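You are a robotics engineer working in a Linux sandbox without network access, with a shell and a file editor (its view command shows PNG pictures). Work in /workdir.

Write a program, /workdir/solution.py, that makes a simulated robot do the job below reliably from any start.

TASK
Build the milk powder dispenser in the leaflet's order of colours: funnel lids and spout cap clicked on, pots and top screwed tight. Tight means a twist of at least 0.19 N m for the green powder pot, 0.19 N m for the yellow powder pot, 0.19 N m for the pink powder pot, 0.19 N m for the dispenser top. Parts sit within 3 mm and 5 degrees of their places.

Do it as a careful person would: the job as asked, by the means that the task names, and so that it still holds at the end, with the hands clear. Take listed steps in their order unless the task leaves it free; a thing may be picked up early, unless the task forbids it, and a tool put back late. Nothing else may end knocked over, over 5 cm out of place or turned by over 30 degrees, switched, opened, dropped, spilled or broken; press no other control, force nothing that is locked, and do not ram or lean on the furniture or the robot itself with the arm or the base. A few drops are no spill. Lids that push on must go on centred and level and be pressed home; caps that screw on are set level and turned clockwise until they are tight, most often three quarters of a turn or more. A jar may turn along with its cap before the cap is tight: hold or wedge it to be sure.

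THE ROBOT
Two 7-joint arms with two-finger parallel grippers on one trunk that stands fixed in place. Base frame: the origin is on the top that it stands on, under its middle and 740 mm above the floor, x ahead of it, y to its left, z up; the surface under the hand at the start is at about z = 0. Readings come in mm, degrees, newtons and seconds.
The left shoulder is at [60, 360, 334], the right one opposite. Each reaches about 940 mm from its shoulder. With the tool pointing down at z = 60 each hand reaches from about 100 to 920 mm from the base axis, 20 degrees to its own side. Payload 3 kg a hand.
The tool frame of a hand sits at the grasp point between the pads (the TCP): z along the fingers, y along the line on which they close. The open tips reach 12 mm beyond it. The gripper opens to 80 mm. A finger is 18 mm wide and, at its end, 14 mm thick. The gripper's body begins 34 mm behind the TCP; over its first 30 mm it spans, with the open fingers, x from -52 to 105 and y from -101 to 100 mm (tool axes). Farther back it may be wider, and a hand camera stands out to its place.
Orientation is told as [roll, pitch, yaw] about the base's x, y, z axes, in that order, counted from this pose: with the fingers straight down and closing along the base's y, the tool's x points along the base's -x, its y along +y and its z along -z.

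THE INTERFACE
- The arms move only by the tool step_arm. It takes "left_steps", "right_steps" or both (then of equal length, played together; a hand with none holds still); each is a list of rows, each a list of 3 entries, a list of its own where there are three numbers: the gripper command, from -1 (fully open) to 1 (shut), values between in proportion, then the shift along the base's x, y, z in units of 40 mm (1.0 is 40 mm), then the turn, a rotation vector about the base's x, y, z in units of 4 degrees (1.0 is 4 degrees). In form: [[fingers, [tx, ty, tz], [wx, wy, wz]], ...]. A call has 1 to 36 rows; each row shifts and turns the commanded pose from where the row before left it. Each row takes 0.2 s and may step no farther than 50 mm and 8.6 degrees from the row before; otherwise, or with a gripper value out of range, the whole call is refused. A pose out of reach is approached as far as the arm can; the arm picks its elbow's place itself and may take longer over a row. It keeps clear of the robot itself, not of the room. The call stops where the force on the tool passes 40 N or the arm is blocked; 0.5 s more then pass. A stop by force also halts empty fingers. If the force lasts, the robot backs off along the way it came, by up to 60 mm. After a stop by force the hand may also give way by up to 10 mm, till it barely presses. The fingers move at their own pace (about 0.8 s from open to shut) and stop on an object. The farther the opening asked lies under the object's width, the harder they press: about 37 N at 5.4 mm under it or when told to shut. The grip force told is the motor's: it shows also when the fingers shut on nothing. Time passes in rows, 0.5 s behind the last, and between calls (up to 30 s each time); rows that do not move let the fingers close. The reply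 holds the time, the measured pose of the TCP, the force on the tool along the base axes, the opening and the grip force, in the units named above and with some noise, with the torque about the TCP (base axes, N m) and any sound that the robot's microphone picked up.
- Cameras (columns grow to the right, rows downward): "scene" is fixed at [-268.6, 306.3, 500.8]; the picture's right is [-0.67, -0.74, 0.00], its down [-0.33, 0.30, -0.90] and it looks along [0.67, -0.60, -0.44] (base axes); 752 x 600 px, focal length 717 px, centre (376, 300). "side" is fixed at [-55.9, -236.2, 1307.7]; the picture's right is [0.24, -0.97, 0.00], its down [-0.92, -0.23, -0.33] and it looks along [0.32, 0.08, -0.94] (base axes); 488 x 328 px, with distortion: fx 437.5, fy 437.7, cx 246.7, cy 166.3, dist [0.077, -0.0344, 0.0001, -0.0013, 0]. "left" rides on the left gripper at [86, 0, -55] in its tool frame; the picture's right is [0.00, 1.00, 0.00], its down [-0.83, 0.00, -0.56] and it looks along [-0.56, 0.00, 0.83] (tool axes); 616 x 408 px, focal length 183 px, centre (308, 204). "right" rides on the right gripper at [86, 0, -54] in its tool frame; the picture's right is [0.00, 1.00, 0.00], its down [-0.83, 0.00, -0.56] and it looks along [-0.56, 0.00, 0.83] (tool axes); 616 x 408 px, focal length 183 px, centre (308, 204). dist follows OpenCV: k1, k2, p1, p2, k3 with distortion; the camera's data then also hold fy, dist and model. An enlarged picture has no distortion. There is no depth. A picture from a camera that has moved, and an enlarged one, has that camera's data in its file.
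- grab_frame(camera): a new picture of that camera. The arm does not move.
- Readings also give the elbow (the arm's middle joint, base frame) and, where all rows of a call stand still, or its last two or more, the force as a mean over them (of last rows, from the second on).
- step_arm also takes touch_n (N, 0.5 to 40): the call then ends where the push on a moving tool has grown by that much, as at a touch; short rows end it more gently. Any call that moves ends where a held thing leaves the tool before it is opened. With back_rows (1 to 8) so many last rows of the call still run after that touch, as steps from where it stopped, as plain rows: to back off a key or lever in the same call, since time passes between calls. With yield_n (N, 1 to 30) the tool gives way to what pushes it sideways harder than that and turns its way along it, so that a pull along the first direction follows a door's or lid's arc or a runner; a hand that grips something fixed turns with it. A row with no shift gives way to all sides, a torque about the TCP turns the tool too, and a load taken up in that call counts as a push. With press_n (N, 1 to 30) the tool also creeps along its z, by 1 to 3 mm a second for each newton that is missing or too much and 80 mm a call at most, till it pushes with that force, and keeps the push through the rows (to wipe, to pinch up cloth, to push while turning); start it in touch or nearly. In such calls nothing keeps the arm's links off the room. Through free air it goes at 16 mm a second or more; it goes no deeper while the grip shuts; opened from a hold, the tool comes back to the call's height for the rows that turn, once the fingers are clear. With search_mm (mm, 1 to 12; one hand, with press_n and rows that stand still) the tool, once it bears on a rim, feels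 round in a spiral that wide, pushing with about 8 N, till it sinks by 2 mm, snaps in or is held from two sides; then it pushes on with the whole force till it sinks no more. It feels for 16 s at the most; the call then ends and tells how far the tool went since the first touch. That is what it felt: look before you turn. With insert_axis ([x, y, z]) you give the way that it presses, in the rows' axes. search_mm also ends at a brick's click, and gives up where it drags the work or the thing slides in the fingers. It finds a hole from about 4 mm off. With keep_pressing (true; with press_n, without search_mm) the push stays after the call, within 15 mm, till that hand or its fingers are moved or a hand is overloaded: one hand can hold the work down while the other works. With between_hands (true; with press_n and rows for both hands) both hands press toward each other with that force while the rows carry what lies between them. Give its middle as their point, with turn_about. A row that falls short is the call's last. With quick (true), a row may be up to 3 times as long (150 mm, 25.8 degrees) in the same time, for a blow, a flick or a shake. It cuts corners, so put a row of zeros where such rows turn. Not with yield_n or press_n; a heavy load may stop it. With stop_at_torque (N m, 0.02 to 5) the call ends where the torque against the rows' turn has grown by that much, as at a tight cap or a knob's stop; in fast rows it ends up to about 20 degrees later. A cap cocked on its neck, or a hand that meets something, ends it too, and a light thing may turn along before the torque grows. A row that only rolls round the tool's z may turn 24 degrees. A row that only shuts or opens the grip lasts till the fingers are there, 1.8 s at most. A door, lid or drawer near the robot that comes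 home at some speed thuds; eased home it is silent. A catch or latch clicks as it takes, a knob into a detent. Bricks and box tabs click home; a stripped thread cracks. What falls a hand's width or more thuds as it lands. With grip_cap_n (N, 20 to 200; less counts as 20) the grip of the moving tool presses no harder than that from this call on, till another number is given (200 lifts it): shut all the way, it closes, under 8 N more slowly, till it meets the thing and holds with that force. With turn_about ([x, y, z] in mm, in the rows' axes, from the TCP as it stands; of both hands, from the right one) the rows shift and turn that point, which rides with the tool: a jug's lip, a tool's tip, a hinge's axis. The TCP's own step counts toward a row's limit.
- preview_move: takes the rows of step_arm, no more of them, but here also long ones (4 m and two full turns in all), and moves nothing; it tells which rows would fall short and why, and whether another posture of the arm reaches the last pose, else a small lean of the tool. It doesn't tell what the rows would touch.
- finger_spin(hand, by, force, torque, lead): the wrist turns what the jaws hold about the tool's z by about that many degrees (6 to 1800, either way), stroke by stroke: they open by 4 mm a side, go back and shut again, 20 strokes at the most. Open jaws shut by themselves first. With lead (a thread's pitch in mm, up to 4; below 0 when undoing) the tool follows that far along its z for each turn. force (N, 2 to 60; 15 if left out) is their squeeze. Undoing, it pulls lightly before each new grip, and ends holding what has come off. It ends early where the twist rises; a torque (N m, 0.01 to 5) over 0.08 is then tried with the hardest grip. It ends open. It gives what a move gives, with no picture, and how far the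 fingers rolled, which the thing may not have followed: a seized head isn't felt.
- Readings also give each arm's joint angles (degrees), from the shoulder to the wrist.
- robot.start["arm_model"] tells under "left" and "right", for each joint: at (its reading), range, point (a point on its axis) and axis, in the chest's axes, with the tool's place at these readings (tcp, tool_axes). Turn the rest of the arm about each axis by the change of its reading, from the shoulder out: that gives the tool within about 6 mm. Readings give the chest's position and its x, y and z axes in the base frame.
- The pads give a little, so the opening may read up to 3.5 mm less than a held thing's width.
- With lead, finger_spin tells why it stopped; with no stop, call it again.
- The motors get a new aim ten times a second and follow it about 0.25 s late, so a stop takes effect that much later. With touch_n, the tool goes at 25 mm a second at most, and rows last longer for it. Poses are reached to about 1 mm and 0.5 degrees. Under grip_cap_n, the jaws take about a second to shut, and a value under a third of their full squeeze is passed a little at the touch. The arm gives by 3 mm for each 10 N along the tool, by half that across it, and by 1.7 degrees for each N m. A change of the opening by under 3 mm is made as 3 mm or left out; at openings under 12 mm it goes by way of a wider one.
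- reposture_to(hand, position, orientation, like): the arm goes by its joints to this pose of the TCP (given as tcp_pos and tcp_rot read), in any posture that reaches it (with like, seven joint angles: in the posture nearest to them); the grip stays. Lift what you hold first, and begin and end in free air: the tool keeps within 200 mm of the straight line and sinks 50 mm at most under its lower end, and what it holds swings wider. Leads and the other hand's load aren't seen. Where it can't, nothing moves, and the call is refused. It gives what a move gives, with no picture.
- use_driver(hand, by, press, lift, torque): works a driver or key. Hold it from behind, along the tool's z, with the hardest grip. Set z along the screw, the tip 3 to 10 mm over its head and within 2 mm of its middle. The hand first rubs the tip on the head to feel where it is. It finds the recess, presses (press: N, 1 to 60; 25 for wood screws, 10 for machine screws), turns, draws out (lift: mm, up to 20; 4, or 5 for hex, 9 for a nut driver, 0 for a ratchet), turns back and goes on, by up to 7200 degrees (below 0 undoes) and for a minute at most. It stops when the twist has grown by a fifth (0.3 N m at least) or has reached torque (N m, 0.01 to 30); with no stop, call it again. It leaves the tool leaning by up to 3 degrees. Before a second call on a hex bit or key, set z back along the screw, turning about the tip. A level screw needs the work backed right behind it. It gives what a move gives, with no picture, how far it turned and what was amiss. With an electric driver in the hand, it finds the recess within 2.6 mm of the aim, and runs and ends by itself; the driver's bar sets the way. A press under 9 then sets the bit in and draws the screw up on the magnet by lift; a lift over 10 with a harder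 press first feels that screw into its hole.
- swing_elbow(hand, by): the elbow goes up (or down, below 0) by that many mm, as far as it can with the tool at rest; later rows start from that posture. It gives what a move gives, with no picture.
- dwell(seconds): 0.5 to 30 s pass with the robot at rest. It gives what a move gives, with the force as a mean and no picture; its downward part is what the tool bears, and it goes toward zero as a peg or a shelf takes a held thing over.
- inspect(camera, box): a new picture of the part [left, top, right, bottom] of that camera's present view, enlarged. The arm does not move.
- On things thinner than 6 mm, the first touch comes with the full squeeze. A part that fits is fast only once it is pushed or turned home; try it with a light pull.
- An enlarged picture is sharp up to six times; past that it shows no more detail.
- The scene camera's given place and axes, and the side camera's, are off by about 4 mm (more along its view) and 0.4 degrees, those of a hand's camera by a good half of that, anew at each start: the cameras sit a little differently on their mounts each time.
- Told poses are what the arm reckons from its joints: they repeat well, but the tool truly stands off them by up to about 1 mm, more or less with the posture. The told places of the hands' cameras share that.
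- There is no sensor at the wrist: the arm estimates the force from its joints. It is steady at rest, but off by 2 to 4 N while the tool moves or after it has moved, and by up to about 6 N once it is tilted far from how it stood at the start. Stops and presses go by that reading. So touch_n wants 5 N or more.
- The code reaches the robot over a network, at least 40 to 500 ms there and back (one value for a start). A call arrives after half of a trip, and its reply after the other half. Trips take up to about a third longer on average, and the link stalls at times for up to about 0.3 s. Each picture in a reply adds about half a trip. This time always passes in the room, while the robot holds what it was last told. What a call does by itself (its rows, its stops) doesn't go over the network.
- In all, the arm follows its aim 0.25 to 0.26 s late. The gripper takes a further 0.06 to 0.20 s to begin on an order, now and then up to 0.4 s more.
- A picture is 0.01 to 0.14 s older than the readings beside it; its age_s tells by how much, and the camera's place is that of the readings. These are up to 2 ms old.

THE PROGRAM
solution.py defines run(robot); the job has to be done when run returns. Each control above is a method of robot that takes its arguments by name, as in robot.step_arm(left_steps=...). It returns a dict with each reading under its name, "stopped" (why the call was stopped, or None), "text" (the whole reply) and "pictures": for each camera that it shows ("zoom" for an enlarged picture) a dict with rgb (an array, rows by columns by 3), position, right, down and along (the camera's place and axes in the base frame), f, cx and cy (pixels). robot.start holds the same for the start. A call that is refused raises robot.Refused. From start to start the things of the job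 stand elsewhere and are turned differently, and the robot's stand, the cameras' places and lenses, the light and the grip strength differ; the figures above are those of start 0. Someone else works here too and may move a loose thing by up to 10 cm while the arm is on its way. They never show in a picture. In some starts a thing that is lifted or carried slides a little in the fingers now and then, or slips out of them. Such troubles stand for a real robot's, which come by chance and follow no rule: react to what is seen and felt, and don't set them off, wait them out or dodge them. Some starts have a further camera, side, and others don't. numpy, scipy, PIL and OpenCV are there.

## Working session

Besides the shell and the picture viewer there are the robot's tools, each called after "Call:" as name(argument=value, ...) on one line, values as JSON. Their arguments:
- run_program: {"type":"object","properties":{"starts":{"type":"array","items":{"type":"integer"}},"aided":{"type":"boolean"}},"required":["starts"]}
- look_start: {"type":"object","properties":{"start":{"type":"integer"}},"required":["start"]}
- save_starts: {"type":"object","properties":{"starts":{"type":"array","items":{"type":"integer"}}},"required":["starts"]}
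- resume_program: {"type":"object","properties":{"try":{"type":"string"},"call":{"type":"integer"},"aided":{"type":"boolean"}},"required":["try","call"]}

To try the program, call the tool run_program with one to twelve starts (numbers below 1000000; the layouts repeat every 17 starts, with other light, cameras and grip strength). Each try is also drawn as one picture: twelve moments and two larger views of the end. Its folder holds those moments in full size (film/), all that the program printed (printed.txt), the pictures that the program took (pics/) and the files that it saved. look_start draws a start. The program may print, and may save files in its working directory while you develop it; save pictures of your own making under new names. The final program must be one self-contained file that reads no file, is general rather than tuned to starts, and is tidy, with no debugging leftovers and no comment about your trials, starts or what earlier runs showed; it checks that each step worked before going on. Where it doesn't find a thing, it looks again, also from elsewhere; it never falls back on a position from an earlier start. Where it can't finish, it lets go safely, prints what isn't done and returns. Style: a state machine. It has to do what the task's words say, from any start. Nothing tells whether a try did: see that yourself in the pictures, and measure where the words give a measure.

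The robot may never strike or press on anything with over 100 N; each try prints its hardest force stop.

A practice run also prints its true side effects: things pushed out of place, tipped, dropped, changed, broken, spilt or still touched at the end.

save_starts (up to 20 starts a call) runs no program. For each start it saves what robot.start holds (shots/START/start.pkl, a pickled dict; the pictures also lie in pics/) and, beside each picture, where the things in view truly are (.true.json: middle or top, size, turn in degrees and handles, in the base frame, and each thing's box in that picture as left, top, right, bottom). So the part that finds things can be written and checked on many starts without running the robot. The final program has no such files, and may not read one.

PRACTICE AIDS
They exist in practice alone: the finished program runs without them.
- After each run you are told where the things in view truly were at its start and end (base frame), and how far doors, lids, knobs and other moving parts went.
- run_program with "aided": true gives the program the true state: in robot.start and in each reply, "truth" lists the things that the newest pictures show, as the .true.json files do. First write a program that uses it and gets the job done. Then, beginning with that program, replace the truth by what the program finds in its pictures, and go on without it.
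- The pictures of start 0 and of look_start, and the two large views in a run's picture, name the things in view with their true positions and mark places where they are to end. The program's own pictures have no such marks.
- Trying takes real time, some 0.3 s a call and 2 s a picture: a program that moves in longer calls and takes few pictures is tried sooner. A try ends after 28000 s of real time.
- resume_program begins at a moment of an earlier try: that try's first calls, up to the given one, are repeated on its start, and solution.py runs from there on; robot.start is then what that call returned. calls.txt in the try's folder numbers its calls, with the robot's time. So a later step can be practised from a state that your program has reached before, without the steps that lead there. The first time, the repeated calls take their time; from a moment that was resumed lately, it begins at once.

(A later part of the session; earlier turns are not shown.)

```bash
cd /workdir; wc -l src/*.py tmp/dev.py; cat src/00_head.py src/10_arm.py src/15_parts.py
```

```text
   99 src/00_head.py
  151 src/10_arm.py
  137 src/15_parts.py
  172 src/20_room.py
   90 src/30_rig.py
  235 src/40_plan.py
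  149 src/45_view.py
  235 src/50_eyes.py
  473 src/60_job.py
   61 tmp/dev.py
 1802 total
"""Builds the milk powder dispenser with two arms. Units: mm, degrees, N, N m."""
from collections import Counter
from dataclasses import dataclass
from itertools import islice

import cv2
import numpy as np
from scipy.optimize import minimize
from scipy.spatial.transform import Rotation

UP = np.array([0.0, 0.0, 1.0])


class Trouble(Exception):
    """A step did not work; the job looks at the table again and retries."""


class Refusal(Trouble):
    """The robot refused a call, and nothing moved."""


# ------------------------------------------------------------------ geometry

def _turn(angle, i, j):
    a = np.radians(np.asarray(angle, float))
    m = np.zeros(a.shape + (3, 3))
    m[..., 3 - i - j, 3 - i - j] = 1
    m[..., i, i] = m[..., j, j] = np.cos(a)
    m[..., j, i] = np.sin(a)
    m[..., i, j] = -np.sin(a)
    return m


def rot_x(angle):
    return _turn(angle, 1, 2)


def rot_y(angle):
    return _turn(angle, 2, 0)


def rot_z(angle):
    return _turn(angle, 0, 1)


def rot_vec(vector):
    return Rotation.from_rotvec(np.array(vector, float), degrees=True).as_matrix()


def vec_of(matrix):
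    return Rotation.from_matrix(np.array(matrix)).as_rotvec(degrees=True)


def angles_of(matrix):
    """Roll, pitch and yaw."""
    yaw = np.degrees(np.arctan2(matrix[1, 0], matrix[0, 0]))
    rest = rot_z(-yaw) @ matrix
    return np.r_[np.degrees(np.arctan2([-rest[1, 2], -rest[2, 0]], [rest[1, 1], rest[0, 0]])), yaw]


def wrap(angle):
    return (np.asarray(angle) + 180.0) % 360.0 - 180.0


def norm(vector):
    return np.linalg.norm(vector, axis=-1)


def unit(vector):
    return vector / np.maximum(norm(vector), 1e-9)[..., None]


def at(xy, z):
    return np.array([xy[0], xy[1], z], float)


TOOL_DOWN = np.diag([-1.0, 1.0, -1.0])


def tool_axes(yaw, lean=0.0):
    """Fingers down; a positive lean lowers the camera's side, 90 is level with the camera below."""
    return rot_z(yaw) @ TOOL_DOWN @ rot_y(-np.asarray(lean, float))


def balls(*capsules):
    """Rows of x, y, z, radius that fill capsules given as (end, end, radius)."""
    rows = []
    for a, b, radius in capsules:
        count = int(np.ceil(norm(np.subtract(b, a)) / (0.9 * radius))) + 1
        rows += [[*point, radius] for point in np.linspace(a, b, count)]
    return np.array(rows, float).reshape(-1, 4)


def gap_between(a, b):
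    """Least gap between each set of balls in a and the balls in b."""
    ca, cb = a[..., :3], b[..., :3]
    square = (ca * ca).sum(-1)[..., :, None] + (cb * cb).sum(-1)[..., None, :] - 2 * ca @ np.swapaxes(cb, -1, -2)
    return (np.sqrt(np.maximum(square, 0)) - a[..., :, None, 3] - b[..., None, :, 3]).min((-1, -2))


# ---------------------------------------------------------------------- arms

LINK_TABLE = ((0, 0, 0), (0, 0, -90), (0, 316, 90), (82.5, 0, 90), (-82.5, 384, -90), (0, 0, 90), (88, 0, 90))
TOOL_LENGTH = 207.0
JOINT_SIGN = np.array([1, 1, 1, -1, 1, -1, 1])
JOINT_ZERO = np.array([0, 0, 0, 0, 0, 180.0, 180.0])
JOINT_LEVER = np.radians([600, 700, 450, 550, 280, 260, 115])

FOOT = ((0, balls(((0, 0, -310), (0, 0, -230), 76), ((0, 0, -200), (0, 0, -100), 61),
                  ((-95, 35, -300), (-95, -35, -300), 62), ((-60, 0, -270), (-60, 0, -270), 72),
                  ((0, 78, -324), (-90, 78, -324), 26), ((0, -78, -324), (-90, -78, -324), 26))),
        (1, balls(((0, -70, 0), (0, 0, 0), 60), ((0, -50, -40), (0, 0, -120), 58))))
UPPER_ARM = ((2, balls(((0, 0, 70), (0, 0, 70), 60), ((0, -50, 45), (0, -120, 0), 58), ((0, -160, 0), (0, -200, 0), 58))),
             (3, balls(((0, 0, -75), (82, 55, 0), 57), ((82, 0, 0), (82, 0, 0), 57))))
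FOREARM = ((4, balls(((0, 0, 55), (-82, 75, 0), 57))),
           (5, balls(((0, 0, -260), (0, 0, -215), 56), ((0, 35, -185), (0, 72, -135), 42), ((0, 82, -105), (0, 88, -45), 38))))
WRIST = ((5, balls(((0, 45, 0), (0, 85, 0), 50))),
         (6, balls(((0, 0, -3), (44, 0, 0), 50), ((88, 40, 0), (88, -80, 0), 46))))
PALM = balls(((13, -91, -44), (13, 91, -44), 10), ((-13, -91, -44), (-13, 91, -44), 10),
             ((0, -74, -72), (0, 74, -72), 31),
             ((14, 87, -62), (16, 85, -92), 16), ((-14, 87, -62), (-16, 85, -92), 16),
             ((14, -87, -62), (16, -85, -92), 16), ((-14, -87, -62), (-16, -85, -92), 16),
             ((-40, 7, -53), (-40, 7, -72), 14), ((-40, -7, -53), (-40, -7, -72), 14),
             ((92, 0, -62), (92, 0, -62), 21), ((40, 0, -92), (70, 0, -77), 12),
             ((18, -65, -126), (-18, -65, -126), 25), ((0, 60, -112), (0, 88, -108), 19))
FINGER = np.array([[0, 7, 4, 9.5], [0, 9, -8, 10.5], [0, 16, -24, 13]], float)
MAST = balls(((0, 0, 0), (0, 0, 30), 57), ((-10, 0, 110), (-175, 0, 880), 26), ((-190, 0, 930), (-170, 0, 1000), 110),
             ((-100, 0, 102), (-20, 0, 102), 36), ((0, 14, 100), (62, 14, 100), 17), ((0, -14, 100), (62, -14, 100), 17))
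STAND_RADIUS, STAND_HEIGHT = 102.0, 150.0
NO_LOAD = np.zeros((0, 4))


def placed(local, pos, axes):
    """Balls given in a frame, in the base frame."""
    centres = pos[..., None, :] + local[:, :3] @ np.swapaxes(axes, -1, -2)
    return np.concatenate([centres, np.broadcast_to(local[:, 3:], centres.shape[:-1] + (1,))], -1)


class Arm:
    """Kinematics, shape and last readings of one arm. The left one mirrors the right one."""

    def __init__(self, name, start):
        model = start["arm_model"][name]
        self.name = name
        self.mirror = np.array([1.0, -1.0 if name == "left" else 1.0, 1.0])
        self.shoulder = np.array(model["point"][0]) + np.array(start["chest position"])
        self.low, self.high = np.array(model["range"]).T
        self.opening = 80.0
        self.load = NO_LOAD
        self.read(start)

    def read(self, reply):
        get = lambda key: np.array(reply[f"{self.name}_{key}"], float)
        self.pos, self.joints = get("tcp_pos"), get("joint angles")
        self.axes = Rotation.from_euler("xyz", get("tcp_rot"), degrees=True).as_matrix() @ TOOL_DOWN
        self.force, self.moment, self.width = get("wrist_force"), get("moment"), float(get("grip_width"))

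    def frames(self, joints):
        q = np.asarray(joints, float) * JOINT_SIGN + JOINT_ZERO
        axes = np.broadcast_to(np.diag(self.mirror), q.shape[:-1] + (3, 3))
        pos = np.broadcast_to(self.shoulder, q.shape[:-1] + (3,))
        chain = [(pos, axes)]
        for i, (a, d, twist) in enumerate(LINK_TABLE):
            pos = pos + a * axes[..., 0]
            axes = axes @ rot_x(twist) @ rot_z(q[..., i])
            pos = pos + d * axes[..., 2]
            chain.append((pos, axes))
        return chain + [(pos + TOOL_LENGTH * axes[..., 2], axes * self.mirror)]

    def tool(self, joints):
        return self.frames(joints)[-1]

    def slack(self, joints):
        """Degrees left to the nearest joint end."""
        return np.minimum(joints - self.low, self.high - joints).min(-1)

    def postures(self, pos, axes, step=6.0, slack=3.0):
        """Joint angles that reach one tool pose, sampled along the last joint."""
        last = np.arange(self.low[6] + slack + 1, self.high[6] - slack, step)
        axes = self.mirror[:, None] * axes * self.mirror
        wrist_axes = axes @ rot_z(-last - 180) @ rot_x(-90)
        back = TOOL_LENGTH * axes[:, 2] + 88 * wrist_axes[..., 0] - (pos - self.shoulder) * self.mirror
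        upper, fore = complex(-82.5, -316), complex(-82.5, 384)
        found = []
        with np.errstate(invalid="ignore"):
            bend = np.arccos((abs(upper) ** 2 + abs(fore) ** 2 - (back * back).sum(-1)) / (2 * abs(upper) * abs(fore)))
            heading = np.angle(fore) - bend
            reach = abs(upper) * np.exp(1j * heading) - fore
            q4 = wrap(np.degrees(np.angle(upper) - heading))
            local = np.einsum("nji,nj->ni", wrist_axes, back)
            roll = np.degrees(np.arcsin(local[:, 2] / reach.real))
            for q5 in (roll, wrap(180 - roll)):
                q6 = np.degrees(np.arctan2(reach.imag, reach.real * np.cos(np.radians(q5)))
                                - np.arctan2(local[:, 1], local[:, 0]))
                lower = rot_x(90) @ rot_z(q4) @ rot_x(-90) @ rot_z(q5) @ rot_x(90) @ rot_z(q6)
                m = wrist_axes @ np.swapaxes(lower, -1, -2)
                q1 = np.degrees(np.arctan2(m[:, 1, 2], m[:, 0, 2]))
                q2 = np.degrees(np.arccos(np.clip(m[:, 2, 2], -1, 1)))
                q3 = np.degrees(np.arctan2(m[:, 2, 1], -m[:, 2, 0]))
                j6 = wrap(107 - q6) + 73
                found.append(np.stack([q1, q2, q3, -q4, q5, j6, last], -1))
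                found.append(np.stack([wrap(q1 + 180), -q2, wrap(q3 + 180), -q4, q5, j6, last], -1))
            found = np.concatenate(found)
            return found[self.slack(found) >= slack]

    def jacobian(self, joints):
        """The tool's pose, and how each joint shifts it and turns it (a radian counts as 200 mm)."""
        chain = self.frames(joints)
        pos, axes = chain[-1]
        spin = np.stack([a[..., 2] for _, a in chain[1:8]], -2) * JOINT_SIGN[:, None] * self.mirror[1]
        lever = pos[..., None, :] - np.stack([p for p, _ in chain[1:8]], -2)
        return pos, axes, np.concatenate([np.cross(spin, lever), 200 * spin], -1)

    def agility(self, joints):
        """The tool's motion to a radian of the joints, in the direction where it is least."""
        return np.linalg.svd(self.jacobian(joints)[2], compute_uv=False)[..., -1]

    def follow(self, joints, shift=(0, 0, 0), turn=(0, 0, 0)):
        """Postures along a straight move, with the least joint motion as the robot picks them."""
        joints = np.array(joints, float)
        pos0, axes0 = self.tool(joints)
        count = int(np.ceil(max(np.max(norm(shift)) / 12, norm(turn) / 8, 1)))
        path = [joints]
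        for part in np.arange(1, count + 1) / count:
            for _ in range(2):
                pos, axes, jacobian = self.jacobian(joints)
                twist = np.radians(vec_of(rot_vec(part * np.array(turn)) @ axes0 @ np.swapaxes(axes, -1, -2)))
                error = np.concatenate([pos0 + part * np.array(shift) - pos, 200 * twist], -1)
                square = np.swapaxes(jacobian, -1, -2) @ jacobian + 4 * np.eye(6)
                joints = joints + np.degrees(jacobian @ np.linalg.solve(square, error[..., None]))[..., 0]
            path.append(joints)
        return np.stack(path, -2)

    def hand_balls(self, pos, axes, opening=None, load=None):
        """Palm first, then the fingers, then what they hold."""
        finger = FINGER + [0, (self.width if opening is None else opening) / 2, 0, 0]
        local = [PALM * [*self.mirror, 1], finger, finger * [1, -1, 1, 1], self.load if load is None else load]
        return placed(np.vstack(local), pos, axes)

    def link_balls(self, joints):
        """Balls of the foot, the upper arm, the forearm and the wrist, and the tool's pose."""
        chain = self.frames(joints)
        groups = [np.concatenate([placed(local, *chain[i]) for i, local in group], -2)
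                  for group in (FOOT, UPPER_ARM, FOREARM, WRIST)]
        return groups, chain[-1]

    def all_balls(self, joints=None, opening=None):
        groups, tool = self.link_balls(self.joints if joints is None else joints)
        return np.concatenate(groups + [self.hand_balls(*tool, opening)], -2)


# --------------------------------------------------------------------- parts

@dataclass(frozen=True)
class Kind:
    """A round part. Heights count from its foot; lands and seats from the foot of the part it goes on.

    The profile lists radius, height and whether that corner shows as a line."""
    name: str
    radius: float
    height: float
    grip_height: float
    grip_width: float
    opening: float
    lands: float
    seats: float
    screws: bool
    profile: tuple

    def grip_level(self, lean):
        """A leaning hand grips higher, as the corners of its pads hang lower."""
        return self.grip_height + (10 if self.screws or self is CAP else 4) * abs(np.sin(np.radians(lean)))


POT = Kind("powder pot", 29.0, 52.0, 36.0, 57.0, 80.0, 13.4, 8.0, True,
           ((0, 0, 0), (29, 0, 1), (29.1, 16.4, 1), (28.7, 46.3, 1), (25.6, 46.3, 1), (24.7, 52, 1), (0, 52, 0)))
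LID = Kind("funnel lid", 29.0, 24.0, 30.5, 18.5, 44.0, 47.0, 46.0, False,
           ((0, 0, 0), (29, 0, 1), (29, 7, 1), (25.7, 8.5, 0), (25.5, 13.5, 0), (24.2, 15.1, 1), (9.8, 17.2, 1),
            (9.8, 23, 0), (7.9, 24, 1), (0, 24, 0)))
CAP = Kind("spout cap", 13.5, 12.0, 14.5, 26.0, 50.0, 20.0, 17.5, False,
           ((0, 0, 0), (13.85, 0, 1), (13.55, 10.8, 0), (12.5, 12, 1), (0, 12, 0)))
TOP = Kind("dispenser top", 29.0, 28.0, 24.0, 57.0, 80.0, 13.4, 8.0, True,
           ((0, 0, 0), (29, 0, 1), (29.1, 20, 1), (27.7, 23, 0), (25, 26.6, 0), (21.8, 27.6, 0), (15, 28, 0), (0, 28, 0)))
HUES = {"blue": -119.0, "green": 135.0, "yellow": 80.0, "pink": 15.0}


@dataclass(eq=False)
class Part:
    kind: Kind
    colour: str
    xy: np.ndarray = None
    foot: float = 0.0

    @property
    def name(self):
        return self.kind.name if self.colour == "white" else f"{self.colour} {self.kind.name}"

    @property
    def top(self):
        return self.foot + self.kind.height

    @property
    def middle(self):
        return at(self.xy, self.foot + self.kind.height / 2)

    def posts(self):
        """Upright cylinders that enclose the part: x, y, radius, top."""
        if self.kind is LID:
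            return [[*self.xy, 29.0, self.foot + 9], [*self.xy, 25.0, self.foot + 16], [*self.xy, 11.0, self.top]]
        return [[*self.xy, self.kind.radius, self.top]]


@dataclass
class Grip:
    """How a part sits in the hand: its foot and its upward axis in the tool frame."""
    part: Part
    foot: np.ndarray
    up: np.ndarray

    @property
    def lean(self):
        """The lean of the hand at which the part is upright."""
        return np.degrees(np.arcsin(-self.up[0]))

    def balls(self):
        """The part and all that hangs under it."""
        part = self.part
        size = min(12.0, part.top / 2 + 1)
        across = np.array([np.cross([0, 1, 0], self.up), [0, 1, 0]])
        ring = rot_z(np.arange(0, 360, 45))[:, :2, 0] @ across * ((POT if part.foot else part.kind).radius - size + 1)
        levels = np.linspace(size - 1, part.top - size + 1, int(part.top / 30) + 1) - part.foot
        return np.array([[*(self.foot + level * self.up + point), size] for level in levels for point in ring])

    def tool_pose(self, foot, axes):
        """The pose nearest to the given axes that sets the part upright with its foot there."""
        up = axes @ self.up
        swing = np.cross(up, UP)
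        axes = rot_vec(unit(swing) * np.degrees(np.arctan2(norm(swing), up @ UP))) @ axes
        return foot - axes @ self.foot, axes


class Table:
    """What is known of the things on the table."""

    def __init__(self):
        self.parts = [Part(kind, colour) for colour in HUES for kind in (POT, LID)]
        self.parts += [Part(CAP, "white"), Part(TOP, "white")]
        self.stack = []
        self.vacated = []
        self.grip = None
        self.leaflet = None

    @property
    def held(self):
        return self.grip and self.grip.part

    def part(self, kind, colour):
        return next(p for p in self.parts if p.kind is kind and p.colour == colour)

    def loose(self):
        return [p for p in self.parts if p not in self.stack and p is not self.held]

    def lost(self):
        return [p for p in self.parts if p.xy is None and p is not self.held]

    def pile(self, part):
        """What stands on one axis with this part."""
        return self.stack if part in self.stack else [part]

    def place(self, part, point):
        """Notes where a part stands, and with it all of its pile; None if that is not known."""
        for member in self.pile(part):
            member.xy = None if point is None else np.array(point[:2], float)

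    def seat_of(self, part):
        """The part of the stack that this one goes on."""
        return next(p for p in reversed(self.stack) if p.kind is (POT if part.kind is LID else LID) and p is not part)

    def mount(self, part):
        seat = self.seat_of(part)
        part.xy, part.foot = seat.xy, seat.foot + part.kind.seats
        self.stack.append(part)

    def posts(self, without=()):
        shown = [p for p in self.parts if p.xy is not None and p not in self.pile(self.held) and p not in without]
        return np.array([post for p in shown for post in p.posts()], float).reshape(-1, 4)
```

```bash
cd /workdir; cat src/20_room.py src/30_rig.py
```

```text
# ---------------------------------------------------------------------- room

LEAFLET_HALF_WIDTH = 210.0
LEAFLET_FOOT, LEAFLET_TOP = np.array([-90.0, 4.0]), np.array([60.0, 263.0])
LEAFLET_BACK = 98.0
WALL_BEARINGS = np.array([76.0, 90.0, 104.0, 166.0, 180.0, 194.0])


@dataclass
class Leaflet:
    """The leaning card; its axes run to its right, toward the wall behind it, and up."""
    middle: np.ndarray
    yaw: float

    def local(self, points):
        return (points - at(self.middle, 0)) @ rot_z(self.yaw)

    def face(self, across, down):
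        """Points of the printed face, by fractions of its width and height from the top left."""
        across, down = np.broadcast_arrays(np.asarray(across, float), np.asarray(down, float))
        side = LEAFLET_TOP + down[..., None] * (LEAFLET_FOOT - LEAFLET_TOP)
        local = np.concatenate([((2 * across - 1) * LEAFLET_HALF_WIDTH)[..., None], side], -1)
        return local @ rot_z(self.yaw).T + at(self.middle, 0)

    def distance(self, points):
        u, n, z = np.moveaxis(self.local(points), -1, 0)
        run, rise = unit(LEAFLET_TOP - LEAFLET_FOOT)
        front = (LEAFLET_FOOT[0] - n) * rise + (z - LEAFLET_FOOT[1]) * run
        section = np.maximum(np.maximum(front, z - LEAFLET_TOP[1] - 3), n - LEAFLET_BACK)
        beside = np.abs(u) - LEAFLET_HALF_WIDTH
        return np.hypot(np.maximum(section, 0), np.maximum(beside, 0)) + np.minimum(np.maximum(section, beside), 0)

    def walls(self, discs):
        """Planes, as normal and offset, short of the walls behind the card and to its left.

        The card may stand askew, so each wall is taken in three turns, just beyond the card and these free discs."""
        feet = np.array([[-LEAFLET_HALF_WIDTH, LEAFLET_BACK, 0], [LEAFLET_HALF_WIDTH, LEAFLET_BACK, 0]])
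        discs = np.vstack([discs, feet @ rot_z(self.yaw).T + at(self.middle, 20.0)])
        normals = rot_z(self.yaw + WALL_BEARINGS)[:, :2, 0]
        return np.c_[normals, (discs[:, :2] @ normals.T + discs[:, 2:]).max(0)]


def gap_to_posts(body, posts):
    """Least gap between each set of balls and upright cylinders, given as rows of x, y, radius, top."""
    x, y, radius, top = posts.T
    beside = np.hypot(body[..., 0:1] - x, body[..., 1:2] - y) - radius
    above = body[..., 2:3] - top
    outside = np.hypot(np.maximum(beside, 0), np.maximum(above, 0)) + np.minimum(np.maximum(beside, above), 0)
    return (outside - body[..., 3:]).min((-1, -2), initial=1e3)


@dataclass
class Scene:
    """What one arm has to keep clear of. Gaps are counted beyond a safety margin."""
    arm: Arm
    posts: np.ndarray
    stands: np.ndarray
    leaflet: Leaflet
    walls: np.ndarray
    other: np.ndarray
    opening: float = None
    load: np.ndarray = None
    floor: float = None

    def _room_gap(self, body, margin):
        card = self.leaflet.distance(body[..., :3]) - margin
        walls = (self.walls[:, 2] - body[..., :2] @ self.walls[:, :2].T).min(-1)
        return (np.minimum(card, walls) - body[..., 3]).min(-1)

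    def hand_gap(self, pos, axes):
        """Without a floor, the fingers and their load may go down to the table."""
        body = self.arm.hand_balls(pos, axes, self.opening, self.load)
        lowest = body[..., 2] - body[..., 3]
        above = lowest[..., :len(PALM)].min(-1) - 6 if self.floor is None else lowest.min(-1) - self.floor
        bare = body[..., :len(PALM) + 2 * len(FINGER), :]
        return np.min([gap_to_posts(body, self.posts) - 4, gap_to_posts(bare, self.stands) - 3, self._room_gap(body, 10), above,
                       gap_between(body, MAST) - 8, gap_between(body, self.other) - 8], 0)

    def gap(self, joints):
        joints = np.asarray(joints, float)
        if joints.ndim > 2 or len(joints) > 200:
            flat = joints.reshape(-1, 7)
            return np.concatenate([self.gap(flat[i:i + 200]) for i in range(0, len(flat), 200)]).reshape(joints.shape[:-1])
        (foot, upper, fore, wrist), tool = self.arm.link_balls(joints)
        hand = self.arm.hand_balls(*tool, self.opening, self.load)
        links = np.concatenate([upper, fore, wrist], -2)
        trunk = np.concatenate([foot, upper], -2)
        return np.min([self.hand_gap(*tool), gap_to_posts(links, np.vstack([self.posts, self.stands])) - 12, self._room_gap(links, 18),
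                       (links[..., 2] - links[..., 3]).min(-1) - (self.floor or 0) - 15,
                       gap_between(links, MAST) - 12, gap_between(links, self.other) - 20,
                       gap_between(np.concatenate([wrist, hand], -2), trunk) - 8,
                       gap_between(hand, fore) - 5], 0)

    def path_gap(self, paths):
        """Least gap along predicted straight moves; negative where a joint would run out."""
        return np.minimum(self.gap(paths).min(-1), 10 * (self.arm.slack(paths).min(-1) - 2))


class Route:
    """Joins two postures by free straight lines in joint space, with two trees grown toward each other."""
    SPREAD = np.array([60.0, 45, 50, 45, 60, 45, 70])

    def __init__(self, scene, start, goal):
        self.scene, self.ends = scene, np.array([start, goal])
        self.end_gaps = scene.gap(self.ends)
        self.random = np.random.default_rng()
        self.wish = 0.0

    def find(self):
        """The postures after the start, or None."""
        for self.wish, rounds in ((16.0, 150), (0.0, 900)):
            trees = [[(self.ends[0], None)], [(self.ends[1], None)]]
            for turn in range(rounds):
                grown, met = trees[turn % 2], trees[1 - turn % 2]
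                if turn:
                    self._grow(grown, self._sample(grown))
                if self._grow(met, grown[-1][0]):
                    path = self._branch(trees[0][-1])[::-1] + self._branch(trees[1][-1])[1:]
                    return self._shortened(path)[1:]
        return None

    def _spare(self, joints):
        """The gap beyond what is asked for; near a tight end, less is asked."""
        away = np.abs(joints[:, None] - self.ends) @ JOINT_LEVER
        return self.scene.gap(joints) - np.minimum((self.end_gaps - 2 + 0.02 * away).min(-1), self.wish)

    def _advance(self, a, b):
        """The farthest free posture on the line from a to b, and whether that is b."""
        line = np.linspace(a, b, int(np.abs(b - a) @ JOINT_LEVER / 20) + 2)
        for first in range(0, len(line), 24):
            blocked = np.flatnonzero(self._spare(line[first:first + 24]) < 0)
            if len(blocked):
                return line[max(first + blocked[0] - 3, 0)], False
        return b, True

    def _sample(self, tree):
        """The freest of a few postures, near the tree or near the direct line."""
        if self.random.uniform() < 0.5:
            centre = tree[self.random.integers(len(tree))][0]
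        else:
            centre = self.ends[0] + self.random.uniform() * (self.ends[1] - self.ends[0])
        aims = centre + self.random.uniform(0.15, 1.0) * self.SPREAD * self.random.normal(size=(8, 7))
        aims = np.clip(aims, self.scene.arm.low + 4, self.scene.arm.high - 4)
        return aims[np.argmax(np.minimum(self.scene.gap(aims), 60))]

    def _grow(self, tree, aim):
        near = tree[int(np.argmin(np.abs(np.array([node[0] for node in tree]) - aim) @ JOINT_LEVER))]
        end, arrived = self._advance(near[0], aim)
        if arrived or np.any(end != near[0]):
            tree.append((end, near))
        return arrived

    @staticmethod
    def _branch(node):
        chain = []
        while node:
            chain.append(node[0])
            node = node[1]
        return chain

    def _shortened(self, path):
        if len(path) == 2:
            return path
        for _ in range(2):
            path = [*(p for a, b in zip(path, path[1:]) for p in np.linspace(a, b, 4)[:-1]), path[-1]][::-1]
            short, i = [path[0]], 0
            while i < len(path) - 1:
                i = next(j for j in range(len(path) - 1, i, -1) if j == i + 1 or self._advance(path[i], path[j])[1])
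                short.append(path[i])
            path = short
        return path

# -------------------------------------------------------------------- moving

class Rig:
    """The robot's controls, with the readings of both arms kept up to date."""

    def __init__(self, robot):
        self.robot = robot
        self.arms = [Arm(name, robot.start) for name in ("right", "left")]
        self.sounds = []

    def other(self, arm):
        return self.arms[arm is self.arms[0]]

    def call(self, control, **arguments):
        try:
            reply = getattr(self.robot, control)(**arguments)
        except self.robot.Refused as refusal:
            raise Refusal(f"{control} was refused: {refusal}") from refusal
        if "left_tcp_pos" in reply:
            for arm in self.arms:
                arm.read(reply)
        self.sounds += [line for line in reply["text"].split("\n") if line.startswith("heard")]
        return reply

    def heard(self, *words):
        return any(word in sound for sound in self.sounds for word in words)

    def step(self, arm, shift=(0, 0, 0), turn=(0, 0, 0), pace=20.0, spin=8.0, rows=1, may_stop=False, **options):
        """Shifts and turns the tool evenly. Tells whether the move was stopped early."""
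        count = int(np.ceil(max(norm(shift) / pace, norm(turn) / spin, rows)))
        row = [float(1 - arm.opening / 40), (np.array(shift) / count / 40).tolist(), (np.array(turn) / count / 4).tolist()]
        for done in range(0, count, 36):
            reply = self.call("step_arm", **{f"{arm.name}_steps": [row] * min(36, count - done)}, **options)
            if reply["stopped"] and not may_stop:
                raise Trouble(f"the {arm.name} hand was stopped: {reply['stopped']}")
            if "out of reach" in reply["text"]:
                raise Trouble(f"the {arm.name} hand fell short")
            if reply["stopped"]:
                return True
        return False

    def move(self, arm, pos, axes=None, **options):
        """Straight move to a pose."""
        turn = np.zeros(3) if axes is None else vec_of(axes @ arm.axes.T)
        return self.step(arm, pos - arm.pos, turn, **options)

    def settle(self, arm, pos, axes, within=0.5):
        """Straight move, repeated until the measured pose agrees."""
        for _ in range(3):
            if norm(pos - arm.pos) <= within and norm(vec_of(axes @ arm.axes.T)) <= within:
                break
            self.move(arm, pos, axes, pace=12.0)

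    def grip(self, arm, opening, **options):
        arm.opening = opening
        self.step(arm, **options)

    def travel(self, scene, goal):
        """Moves by the joints along a free route. Tells whether there was one that the robot accepts."""
        arm = scene.arm
        for _ in range(2):
            route = Route(scene, arm.joints, goal).find()
            if route is None:
                return False
            if all(self.reposture(arm, start, end) for start, end in zip([arm.joints] + route, route)):
                return True
        return False

    def reposture(self, arm, start, end, depth=0):
        """One line in joint space, cut into pieces along which the tool goes nearly straight. False if refused."""
        span = np.abs(end - start)
        if span.max() < 0.3:
            return True
        track = arm.tool(np.linspace(start, end, 9))[0]
        straight = norm(track - np.linspace(track[0], track[-1], 9)).max() < 40 and span[:6].max() < 70
        if straight or depth >= 4:
            pos, axes = arm.tool(end)
            try:
                reply = self.call("reposture_to", hand=arm.name, position=pos.tolist(),
                                  orientation=angles_of(axes @ TOOL_DOWN).tolist(), like=end.tolist())
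            except Refusal:
                if depth >= 1:
                    return False
            else:
                if reply["stopped"] or norm(arm.pos - pos) > 8:
                    raise Trouble(f"the {arm.name} arm did not arrive: {reply['stopped']}")
                return True
        middle = (start + end) / 2
        return self.reposture(arm, start, middle, depth + 1) and self.reposture(arm, middle, end, depth + 1)
```

```bash
cd /workdir; cat src/40_plan.py; cat tmp/dev.py
```

```text
# ------------------------------------------------------------------ planning

HOVER = 60.0
TRAVEL_FLOOR = 54.0
LOOKOUT_HEIGHT = 480.0
PEEK = np.array([-52.0, 0.0, 38.0])
STROKE = 185.0
TWIST_ROOM = 36.0
STANDOFF = 65.0
HOLD_BELOW = 11.0
SHOULDER_ROOM, PART_ROOM = 175.0, 125.0
YAWS = np.arange(-180.0, 180.0, 15.0)
LEANS = (15.0, -15.0, 30.0, -30.0, -45.0, -60.0)


@dataclass
class Way:
    """A way to do something with one arm; its path begins where the arm has to travel to."""
    score: float
    arm: Arm
    axes: np.ndarray
    path: np.ndarray


def lean_of(axes):
    return np.degrees(np.arcsin(-axes[2, 0]))


def back_off(axes):
    """Along the fingers, until they are higher than any loose part."""
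    return HOVER * axes[..., 2] / axes[..., 2:, 2]


def peek_shift(axes):
    """From where a held part lands to where the hand's camera sees the stack past it."""
    return PEEK[0] * unit(axes[..., 0] * [1, 1, 0]) + PEEK[2] * UP


class Planner:
    """Picks arms, postures and places that keep clear of everything known."""

    def __init__(self, rig, table):
        self.rig, self.table = rig, table

    def scene(self, arm, without=(), other=None, **options):
        """By default the other arm counts as it stands."""
        other = self.rig.other(arm).all_balls() if other is None else other
        stands = np.array([[*each.shoulder[:2], STAND_RADIUS, STAND_HEIGHT] for each in self.rig.arms])
        return Scene(arm, self.table.posts(without), stands, self.table.leaflet, self.walls(), other, **options)

    def walls(self):
        known = [p.xy for p in self.table.parts if p.xy is not None] + self.table.vacated
        discs = [[*arm.shoulder[:2], SHOULDER_ROOM] for arm in self.rig.arms] + [[*xy, PART_ROOM] for xy in known]
        return self.table.leaflet.walls(discs)

    def scene_alone(self, arm, without=(), **options):
        """The other arm is taken to make way, so only its foot and shoulder count."""
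        other = self.rig.other(arm)
        foot = np.vstack([placed(FOOT[0][1], *other.frames(other.joints)[0]), [*other.shoulder, 95.0]])
        return self.scene(arm, without, foot, **options)

    @staticmethod
    def _comfort(arm, paths):
        """Prefers room at the joints' ends, no singular posture, the elbow up, and little motion."""
        first = paths[:, 0]
        elbow = arm.frames(first)[4][0][:, 2]
        return (0.4 * np.minimum(arm.slack(paths).min(-1), 15) - 0.8 * np.maximum(40 - arm.agility(paths).min(-1), 0)
                - 0.03 * np.maximum(560 - elbow, 0) - 0.03 * np.abs(first[:, 2])
                - 0.003 * (np.abs(first - arm.joints) @ JOINT_LEVER))

    def _ways(self, scene, poses, approach, step=8.0, keep=240):
        """Free ways into the given tool poses, best first. approach(joints, axes) gives the paths to check."""
        arm = scene.arm
        poses = [(pos, axes) for pos, axes in poses if scene.hand_gap(pos, axes) > 0]
        found = [(axes, joints) for pos, axes in poses for joints in arm.postures(pos, axes, step)]
        if not found:
            return []
        axes, joints = (np.array(column) for column in zip(*found))
        gap = scene.gap(joints)
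        rank = np.where(gap > 0, np.minimum(gap, 18) + self._comfort(arm, joints[:, None]), -np.inf)
        best = [i for i in np.argsort(-rank)[:keep] if gap[i] > 0]
        if not best:
            return []
        paths = approach(joints[best], axes[best])
        gap = scene.path_gap(paths)
        score = np.minimum(gap, 18) + self._comfort(arm, paths)
        return [Way(score[k], arm, axes[best[k]], paths[k]) for k in np.argsort(-score) if gap[k] > 0]

    def grasps(self, arm, part, xy=None, lean=0.0, without=()):
        """Ways to take a part from above, with all of its pile, or to set it down at xy."""
        level, up = part.kind.grip_level(lean), tool_axes(0.0, lean)[2]
        load = Grip(part, -level * up, up).balls() if lean else NO_LOAD
        scene = self.scene_alone(arm, [*self.table.pile(part), *without], opening=part.kind.opening, load=load)
        pos = at(part.xy if xy is None else xy, part.foot + level)
        return self._ways(scene, [(pos, tool_axes(yaw, lean)) for yaw in YAWS],
                          lambda joints, axes: arm.follow(joints, back_off(axes))[:, ::-1])

    def fittings(self, arm, part, xy, foot):
        """Ways to bring a part onto the stack and, if it screws, through one stroke."""
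        def approach(joints, axes):
            above = arm.follow(joints, PEEK[2] * UP)
            aside = arm.follow(above[:, -1], peek_shift(axes) * [1, 1, 0])
            turned = arm.follow(joints, turn=-STROKE * UP)[:, ::3] if part.kind.screws else joints[:, None]
            return np.concatenate([aside[:, ::-2], above[:, ::-2], turned], 1)

        scene = self.scene_alone(arm, [part, *self.table.stack], opening=part.kind.opening, load=NO_LOAD)
        pos = at(xy, foot + part.kind.grip_height)
        return self._ways(scene, [(pos, tool_axes(yaw)) for yaw in YAWS[::2]], approach, step=10.0, keep=120)

    def holds(self, turner, joints, part):
        """Ways for the other hand to take the lid under a part from the side, the least lift of the stack first.

        Each comes with the turner's roll before it grips and with that lift. The holder waits clear of the
        turner and above the loose parts until the stack is lifted."""
        def approach(joints, axes):
            back = holder.follow(joints, -STANDOFF * axes[..., 2])
            wait = holder.follow(back[:, -1], rise * UP - farther * axes[..., 2])
            return np.concatenate([back[:, :-1:2], wait[:, :-1:2], wait[:, -1:]], 1)[:, ::-1]

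        holder, level = self.rig.other(turner), part.foot - HOLD_BELOW
        own = self.scene_alone(turner, self.table.stack, opening=part.kind.opening)
        for lift in np.arange(max(0.0, 122 - level), max(231 - level, 45), 22.0):
            found = []
            rise = max(0.0, 172 - level - lift)
            poses = [(at(part.xy, level + lift), tool_axes(yaw, 90.0)) for yaw in YAWS]
            for roll in (0.0, 45.0, 90.0, 135.0, 180.0):
                rolled = turner.follow(joints, turn=roll * UP)
                lifted = turner.follow(rolled[-1], lift * UP)
                twisted = turner.follow(lifted[-1], turn=-TWIST_ROOM * UP)
                if own.path_gap(np.concatenate([rolled, lifted, twisted])) <= 0:
                    continue
                other = np.concatenate(turner.all_balls(twisted[[0, -1]], part.kind.grip_width))
                scene = self.scene(holder, self.table.stack, other, opening=80.0)
                before = self.scene(holder, (), np.concatenate(turner.all_balls(lifted[::3])), opening=80.0)
                for farther in (0.0, 40.0, 80.0):
                    ways = self._ways(scene, poses, approach, keep=40)
                    clear = [way for way in ways[:12] if before.gap(way.path[:1])[0] > 2]
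                    if clear or not ways:
                        found += [(roll, lift, way) for way in clear[:2]]
                        break
            yield from sorted(found, key=lambda option: -option[2].score)

    def lookouts(self, arm, xy, yaw):
        return self._ways(self.scene_alone(arm), [(at(xy, LOOKOUT_HEIGHT), tool_axes(yaw))],
                          lambda joints, axes: joints[:, None], step=4.0)

    def rolls(self, arm, part):
        """Ways to hover over a part with room for half a turn of the hand."""
        poses = [(at(part.xy, POT.grip_height + HOVER), tool_axes(yaw)) for yaw in YAWS[::2]]
        return self._ways(self.scene_alone(arm), poses, lambda joints, axes: arm.follow(joints, turn=-180 * UP)[:, ::2])

    def ways_out(self, arm, needed):
        """Postures, the hand high and pointing down, that keep this arm out of the space that the other one needs."""
        options = np.array([[swing, tilt, 0, slope - tilt, 0, 180 - slope, -45] for swing in range(-120, 121, 10)
                            for tilt in (-35, -20, -5, 10) for slope in (65, 80, 95)], float)
        gap = self.scene(arm, floor=TRAVEL_FLOOR).gap(options)
        options, gap = options[gap > 0], gap[gap > 0]
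        away = np.array([gap_between(body, needed) for body in arm.all_balls(options)])
        score = np.minimum(away, 170) + 2 * np.minimum(gap, 25) - 0.02 * (np.abs(options - arm.joints) @ JOINT_LEVER)
        return options[np.argsort(-score)[:9:4]]

    def free_spots(self, part, room):
        """Places between the robot and the things that were found, so on the table, with room around them."""
        pile = self.table.pile(part)
        known = [p.xy for p in self.table.parts if p.xy is not None] + [arm.shoulder[:2] for arm in self.rig.arms]
        known += list(self.table.leaflet.face([0, 1], 1)[:, :2]) + self.table.vacated
        hull = cv2.convexHull(np.array(known, np.float32))
        grid = np.stack(np.meshgrid(np.arange(120.0, 700, 20), np.arange(-500.0, 400, 20)), -1).reshape(-1, 2)
        grid = np.vstack([part.xy, grid[[cv2.pointPolygonTest(hull, tuple(xy), True) > 10 for xy in grid]]])
        posts = self.table.posts(pile)
        free = (norm(grid[:, None] - posts[:, :2]) - posts[:, 2]).min(-1, initial=1e3) - pile[0].kind.radius
        points = np.c_[grid, np.full(len(grid), 100.0)]
        fixed = np.minimum(self.table.leaflet.distance(points), norm(grid) - 80)
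        return grid[(free >= room) & (fixed >= 135)]

    def _reach_margin(self, spots):
        """How well places lie in the reach of both arms."""
        reach = np.array([norm(spots - arm.shoulder[:2]) for arm in self.rig.arms])
        return np.minimum(reach.min(0) - 300, 760 - reach.max(0))

    def cramp(self, turner, part, spots):
        """What it costs that the other arm has to fold up, to hold a stack at these spots while this one turns."""
        return 0.15 * part.kind.screws * np.maximum(570 - norm(spots - self.rig.other(turner).shoulder[:2]), 0)

    def better_spot(self, arm, part, lean, takers):
        """Where this leaning hand can set a part down for one of the takers to lift it straight."""
        spots = self.free_spots(part, 22.0)
        spots = spots[norm(spots - self.table.stack[0].xy) > 125]
        rank = np.minimum(self._reach_margin(spots), 60) - 0.1 * norm(spots - part.xy)
        for xy in spots[np.argsort(-rank)][:60:3]:
            straight = [way for taker in takers for way in self.grasps(taker, part, xy)[:1]]
            if any(way.score > 4 for way in straight) and self.grasps(arm, part, xy, lean):
                return xy
        return None

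    def spare_spot(self, arm):
        """The nearest place where the arm can set down what it holds."""
        grip = self.table.grip
        spots = self.free_spots(grip.part, 22.0)[1:]
        for xy in spots[np.argsort(norm(spots - arm.pos[:2]))][:150:5]:
            if self.grasps(arm, grip.part, xy, grip.lean):
                return xy
        raise Trouble(f"there is no place to set the {grip.part.name} down")

    def _passage(self, spots, part, height, without):
        """How well a part can still be fetched if a stack of that height stands at these spots."""
        for lean in (0.0, *LEANS):
            options = [self.grasps(arm, part, lean=lean, without=without) for arm in self.rig.arms]
            marks = []
            for way in (way for ways in options for way in ways[::len(ways) // 40 + 1]):
                body = way.arm.all_balls(way.path[-1])
                body = body[body[:, 2] - body[:, 3] < height + 10]
                gap = (norm(spots[:, None] - body[:, :2]) - body[:, 3]).min(-1) - POT.radius - 8
                marks.append(np.clip(gap, -30, 30) - max(0.0, 10 - way.score) - self.cramp(way.arm, part, spots))
            if marks:
                return np.max(marks, 0)
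        return np.full(len(spots), 30.0)

    def site(self, steps, shunned):
        """Where the stack shall stand: in easy reach of both arms, and in the way of no part that is fetched later."""
        base = steps[0]
        spots = self.free_spots(base, 14.0)
        for xy in shunned:
            spots = spots[norm(spots - xy) > 70]
        spots = spots[self._reach_margin(spots) > 0]
        if not len(spots):
            raise Trouble("there is no free place to build on")
        marks = [self._passage(spots, part, 25.0 + 27 * i + 18 * (i > 1), steps[:i])
                 for i, part in enumerate(steps) if part not in self.table.stack]
        marks = np.array(marks + [np.full(len(spots), 30.0)])
        ease = np.minimum(self._reach_margin(spots), 60)
        stays = norm(spots - base.xy) < 1
        return spots[np.argmax(marks.min(0) + 0.1 * marks.sum(0) + 0.2 * ease + 6 * len(self.table.stack) * stays)]


import pickle, time, traceback, builtins
LOG = open('log.txt', 'w')
def print(*a):
    builtins.print(*a, file=LOG, flush=True)
    if not str(a[0]).startswith((' ', '[')): builtins.print(*a)
np.set_printoptions(precision=2, suppress=True, linewidth=220)
class DevEyes(Eyes):
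    """Logs against the truth (where there is one) and saves the pictures."""
    def __init__(self, rig, table):
        super().__init__(rig, table)
        self.T = {}; self.n = 0; self.calls = 0
        self.take(rig.robot.start)
        call = rig.call
        def spy(control, **k):
            self.calls += 1
            r = call(control, **k); self.take(r); self.last = r
            extra = [l for l in r['text'].split('\n') if 'heard' in l or 'reach' in l or 'left the' in l or 'slid' in l or 'slip' in l]
            if extra and control != 'inspect': print('   call', self.calls, control, [e[:200] for e in extra])
            return r
        rig.call = spy
    def take(self, r):
        for t in r.get('truth', []):
            o = self.T.get(t['name'])
            if o and not self.table.held and t['name'] not in [p.name for p in self.table.stack] and norm(np.subtract(t['centre'], o['centre'])) > 3: print('   TRUTH MOVED', t['name'], o['centre'], t['centre'], t['tilt'])
            self.T[t['name']] = t
    def view(self, arm, point=None, size=50.0, loaded=True):
        v = super().view(arm, point, size, loaded); self.arm = arm
        c = self.last['pictures']['zoom' if point is not None else arm.name]
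        d = dict(c); d['rgb'] = cv2.imencode('.png', c['rgb'])[1]; self.n += 1; g = self.table.grip
        pickle.dump(dict(tag=traceback.extract_stack(limit=2)[0].name, arm=arm.name, cam=d, eye=v.eye, blockers=v.blockers, part=None, point=point, truth=dict(self.T), pos=arm.pos, axes=arm.axes, joints={a.name: a.joints for a in self.rig.arms},
                         stack=[p.name for p in self.table.stack], held=g and (g.part.name, g.foot, g.up), known={p.name: p.xy for p in self.table.parts}, leaflet=self.table.leaflet and (self.table.leaflet.middle, self.table.leaflet.yaw), call=self.calls), open(f'shot_{self.n:03d}.pkl', 'wb'))
        return v
    def err(self, part, xy):
        t = self.T.get(part.name)
        return 'no truth' if t is None or xy is None else xy[:2] - t['centre'][:2]
    def scan(self, arm):
        before = {p: p.xy for p in self.table.parts}; n = self.n + 1
        super().scan(arm)
        print(f'  scan #{n} {arm.name}', *[f'{p.name[:3]}{p.kind.name[-3:]} {"LOST" if p.xy is None else np.round(self.err(p, p.xy)) if self.T else p.xy.round()}' for p in self.table.parts if p.xy is not before[p]])
    def note(self, what, *a):
        if what == 'candidate': print(f'    cand #{self.n}', a[0].name, a[1].round(), '%.2f %.2f' % a[2:])
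        elif what == 'measure': print(f'  measure #{self.n}', a[0].name, self.arm.name, 'err', self.err(a[0], a[1]), 'z %.1f q %.2f' % (a[1][2], a[2]), 'tilt', self.T.get(a[0].name, {}).get('tilt'))
        elif what == 'in_hand':
            g = self.table.grip; t = self.T.get(a[0].name); arm = self.arm
            true = t and (np.array(t['centre']) - arm.pos - arm.axes @ (g.foot + g.up * a[0].kind.height / 2)) @ (arm.axes @ TOOL_DOWN if abs(g.lean) < 9 else arm.axes)
            print(f'  in_hand #{self.n}', a[0].name, a[1] - (0 if a[3] else self.bias), 'q %.2f' % a[2], 'fresh' if a[3] else '', 'true', true, t and t['tilt'], 'w', arm.width)
        elif what == 'twist': print('      twist %.2f' % a[0])
        elif what in ('pressed', 'twisted') and self.T:
            self.rig.call('grab_frame', camera='scene'); part = a[0]
            seat = self.table.seat_of(part); x, b, c = self.T[part.name], self.T[seat.name], self.T[self.table.stack[0].name]
            print(' ', what, part.name, *a[1:], 'true z', x['foot_top_z'][0] - b['foot_top_z'][0], 'rel', (x['yaw'] - b['yaw']) % 360, 'base', c['centre'], c['tilt'])
        else: print(' ', what, *[x.name if isinstance(x, Part) else round(x, 2) if isinstance(x, float) else x for x in a])
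Eyes = DevEyes
def run(robot):
    job = Job(robot); go = job.go
    def spy(ways):
        arm = go(ways); print(f'[{job.eyes.calls}] {traceback.extract_stack(limit=2)[0].name} {job.part.name if len(job.fast) < 10 else "-"} {arm.name} score {job.way.score:.0f} lean {lean_of(job.way.axes):.0f} spot {job.spot}'); return arm
    job.go = spy
    job.run()
```

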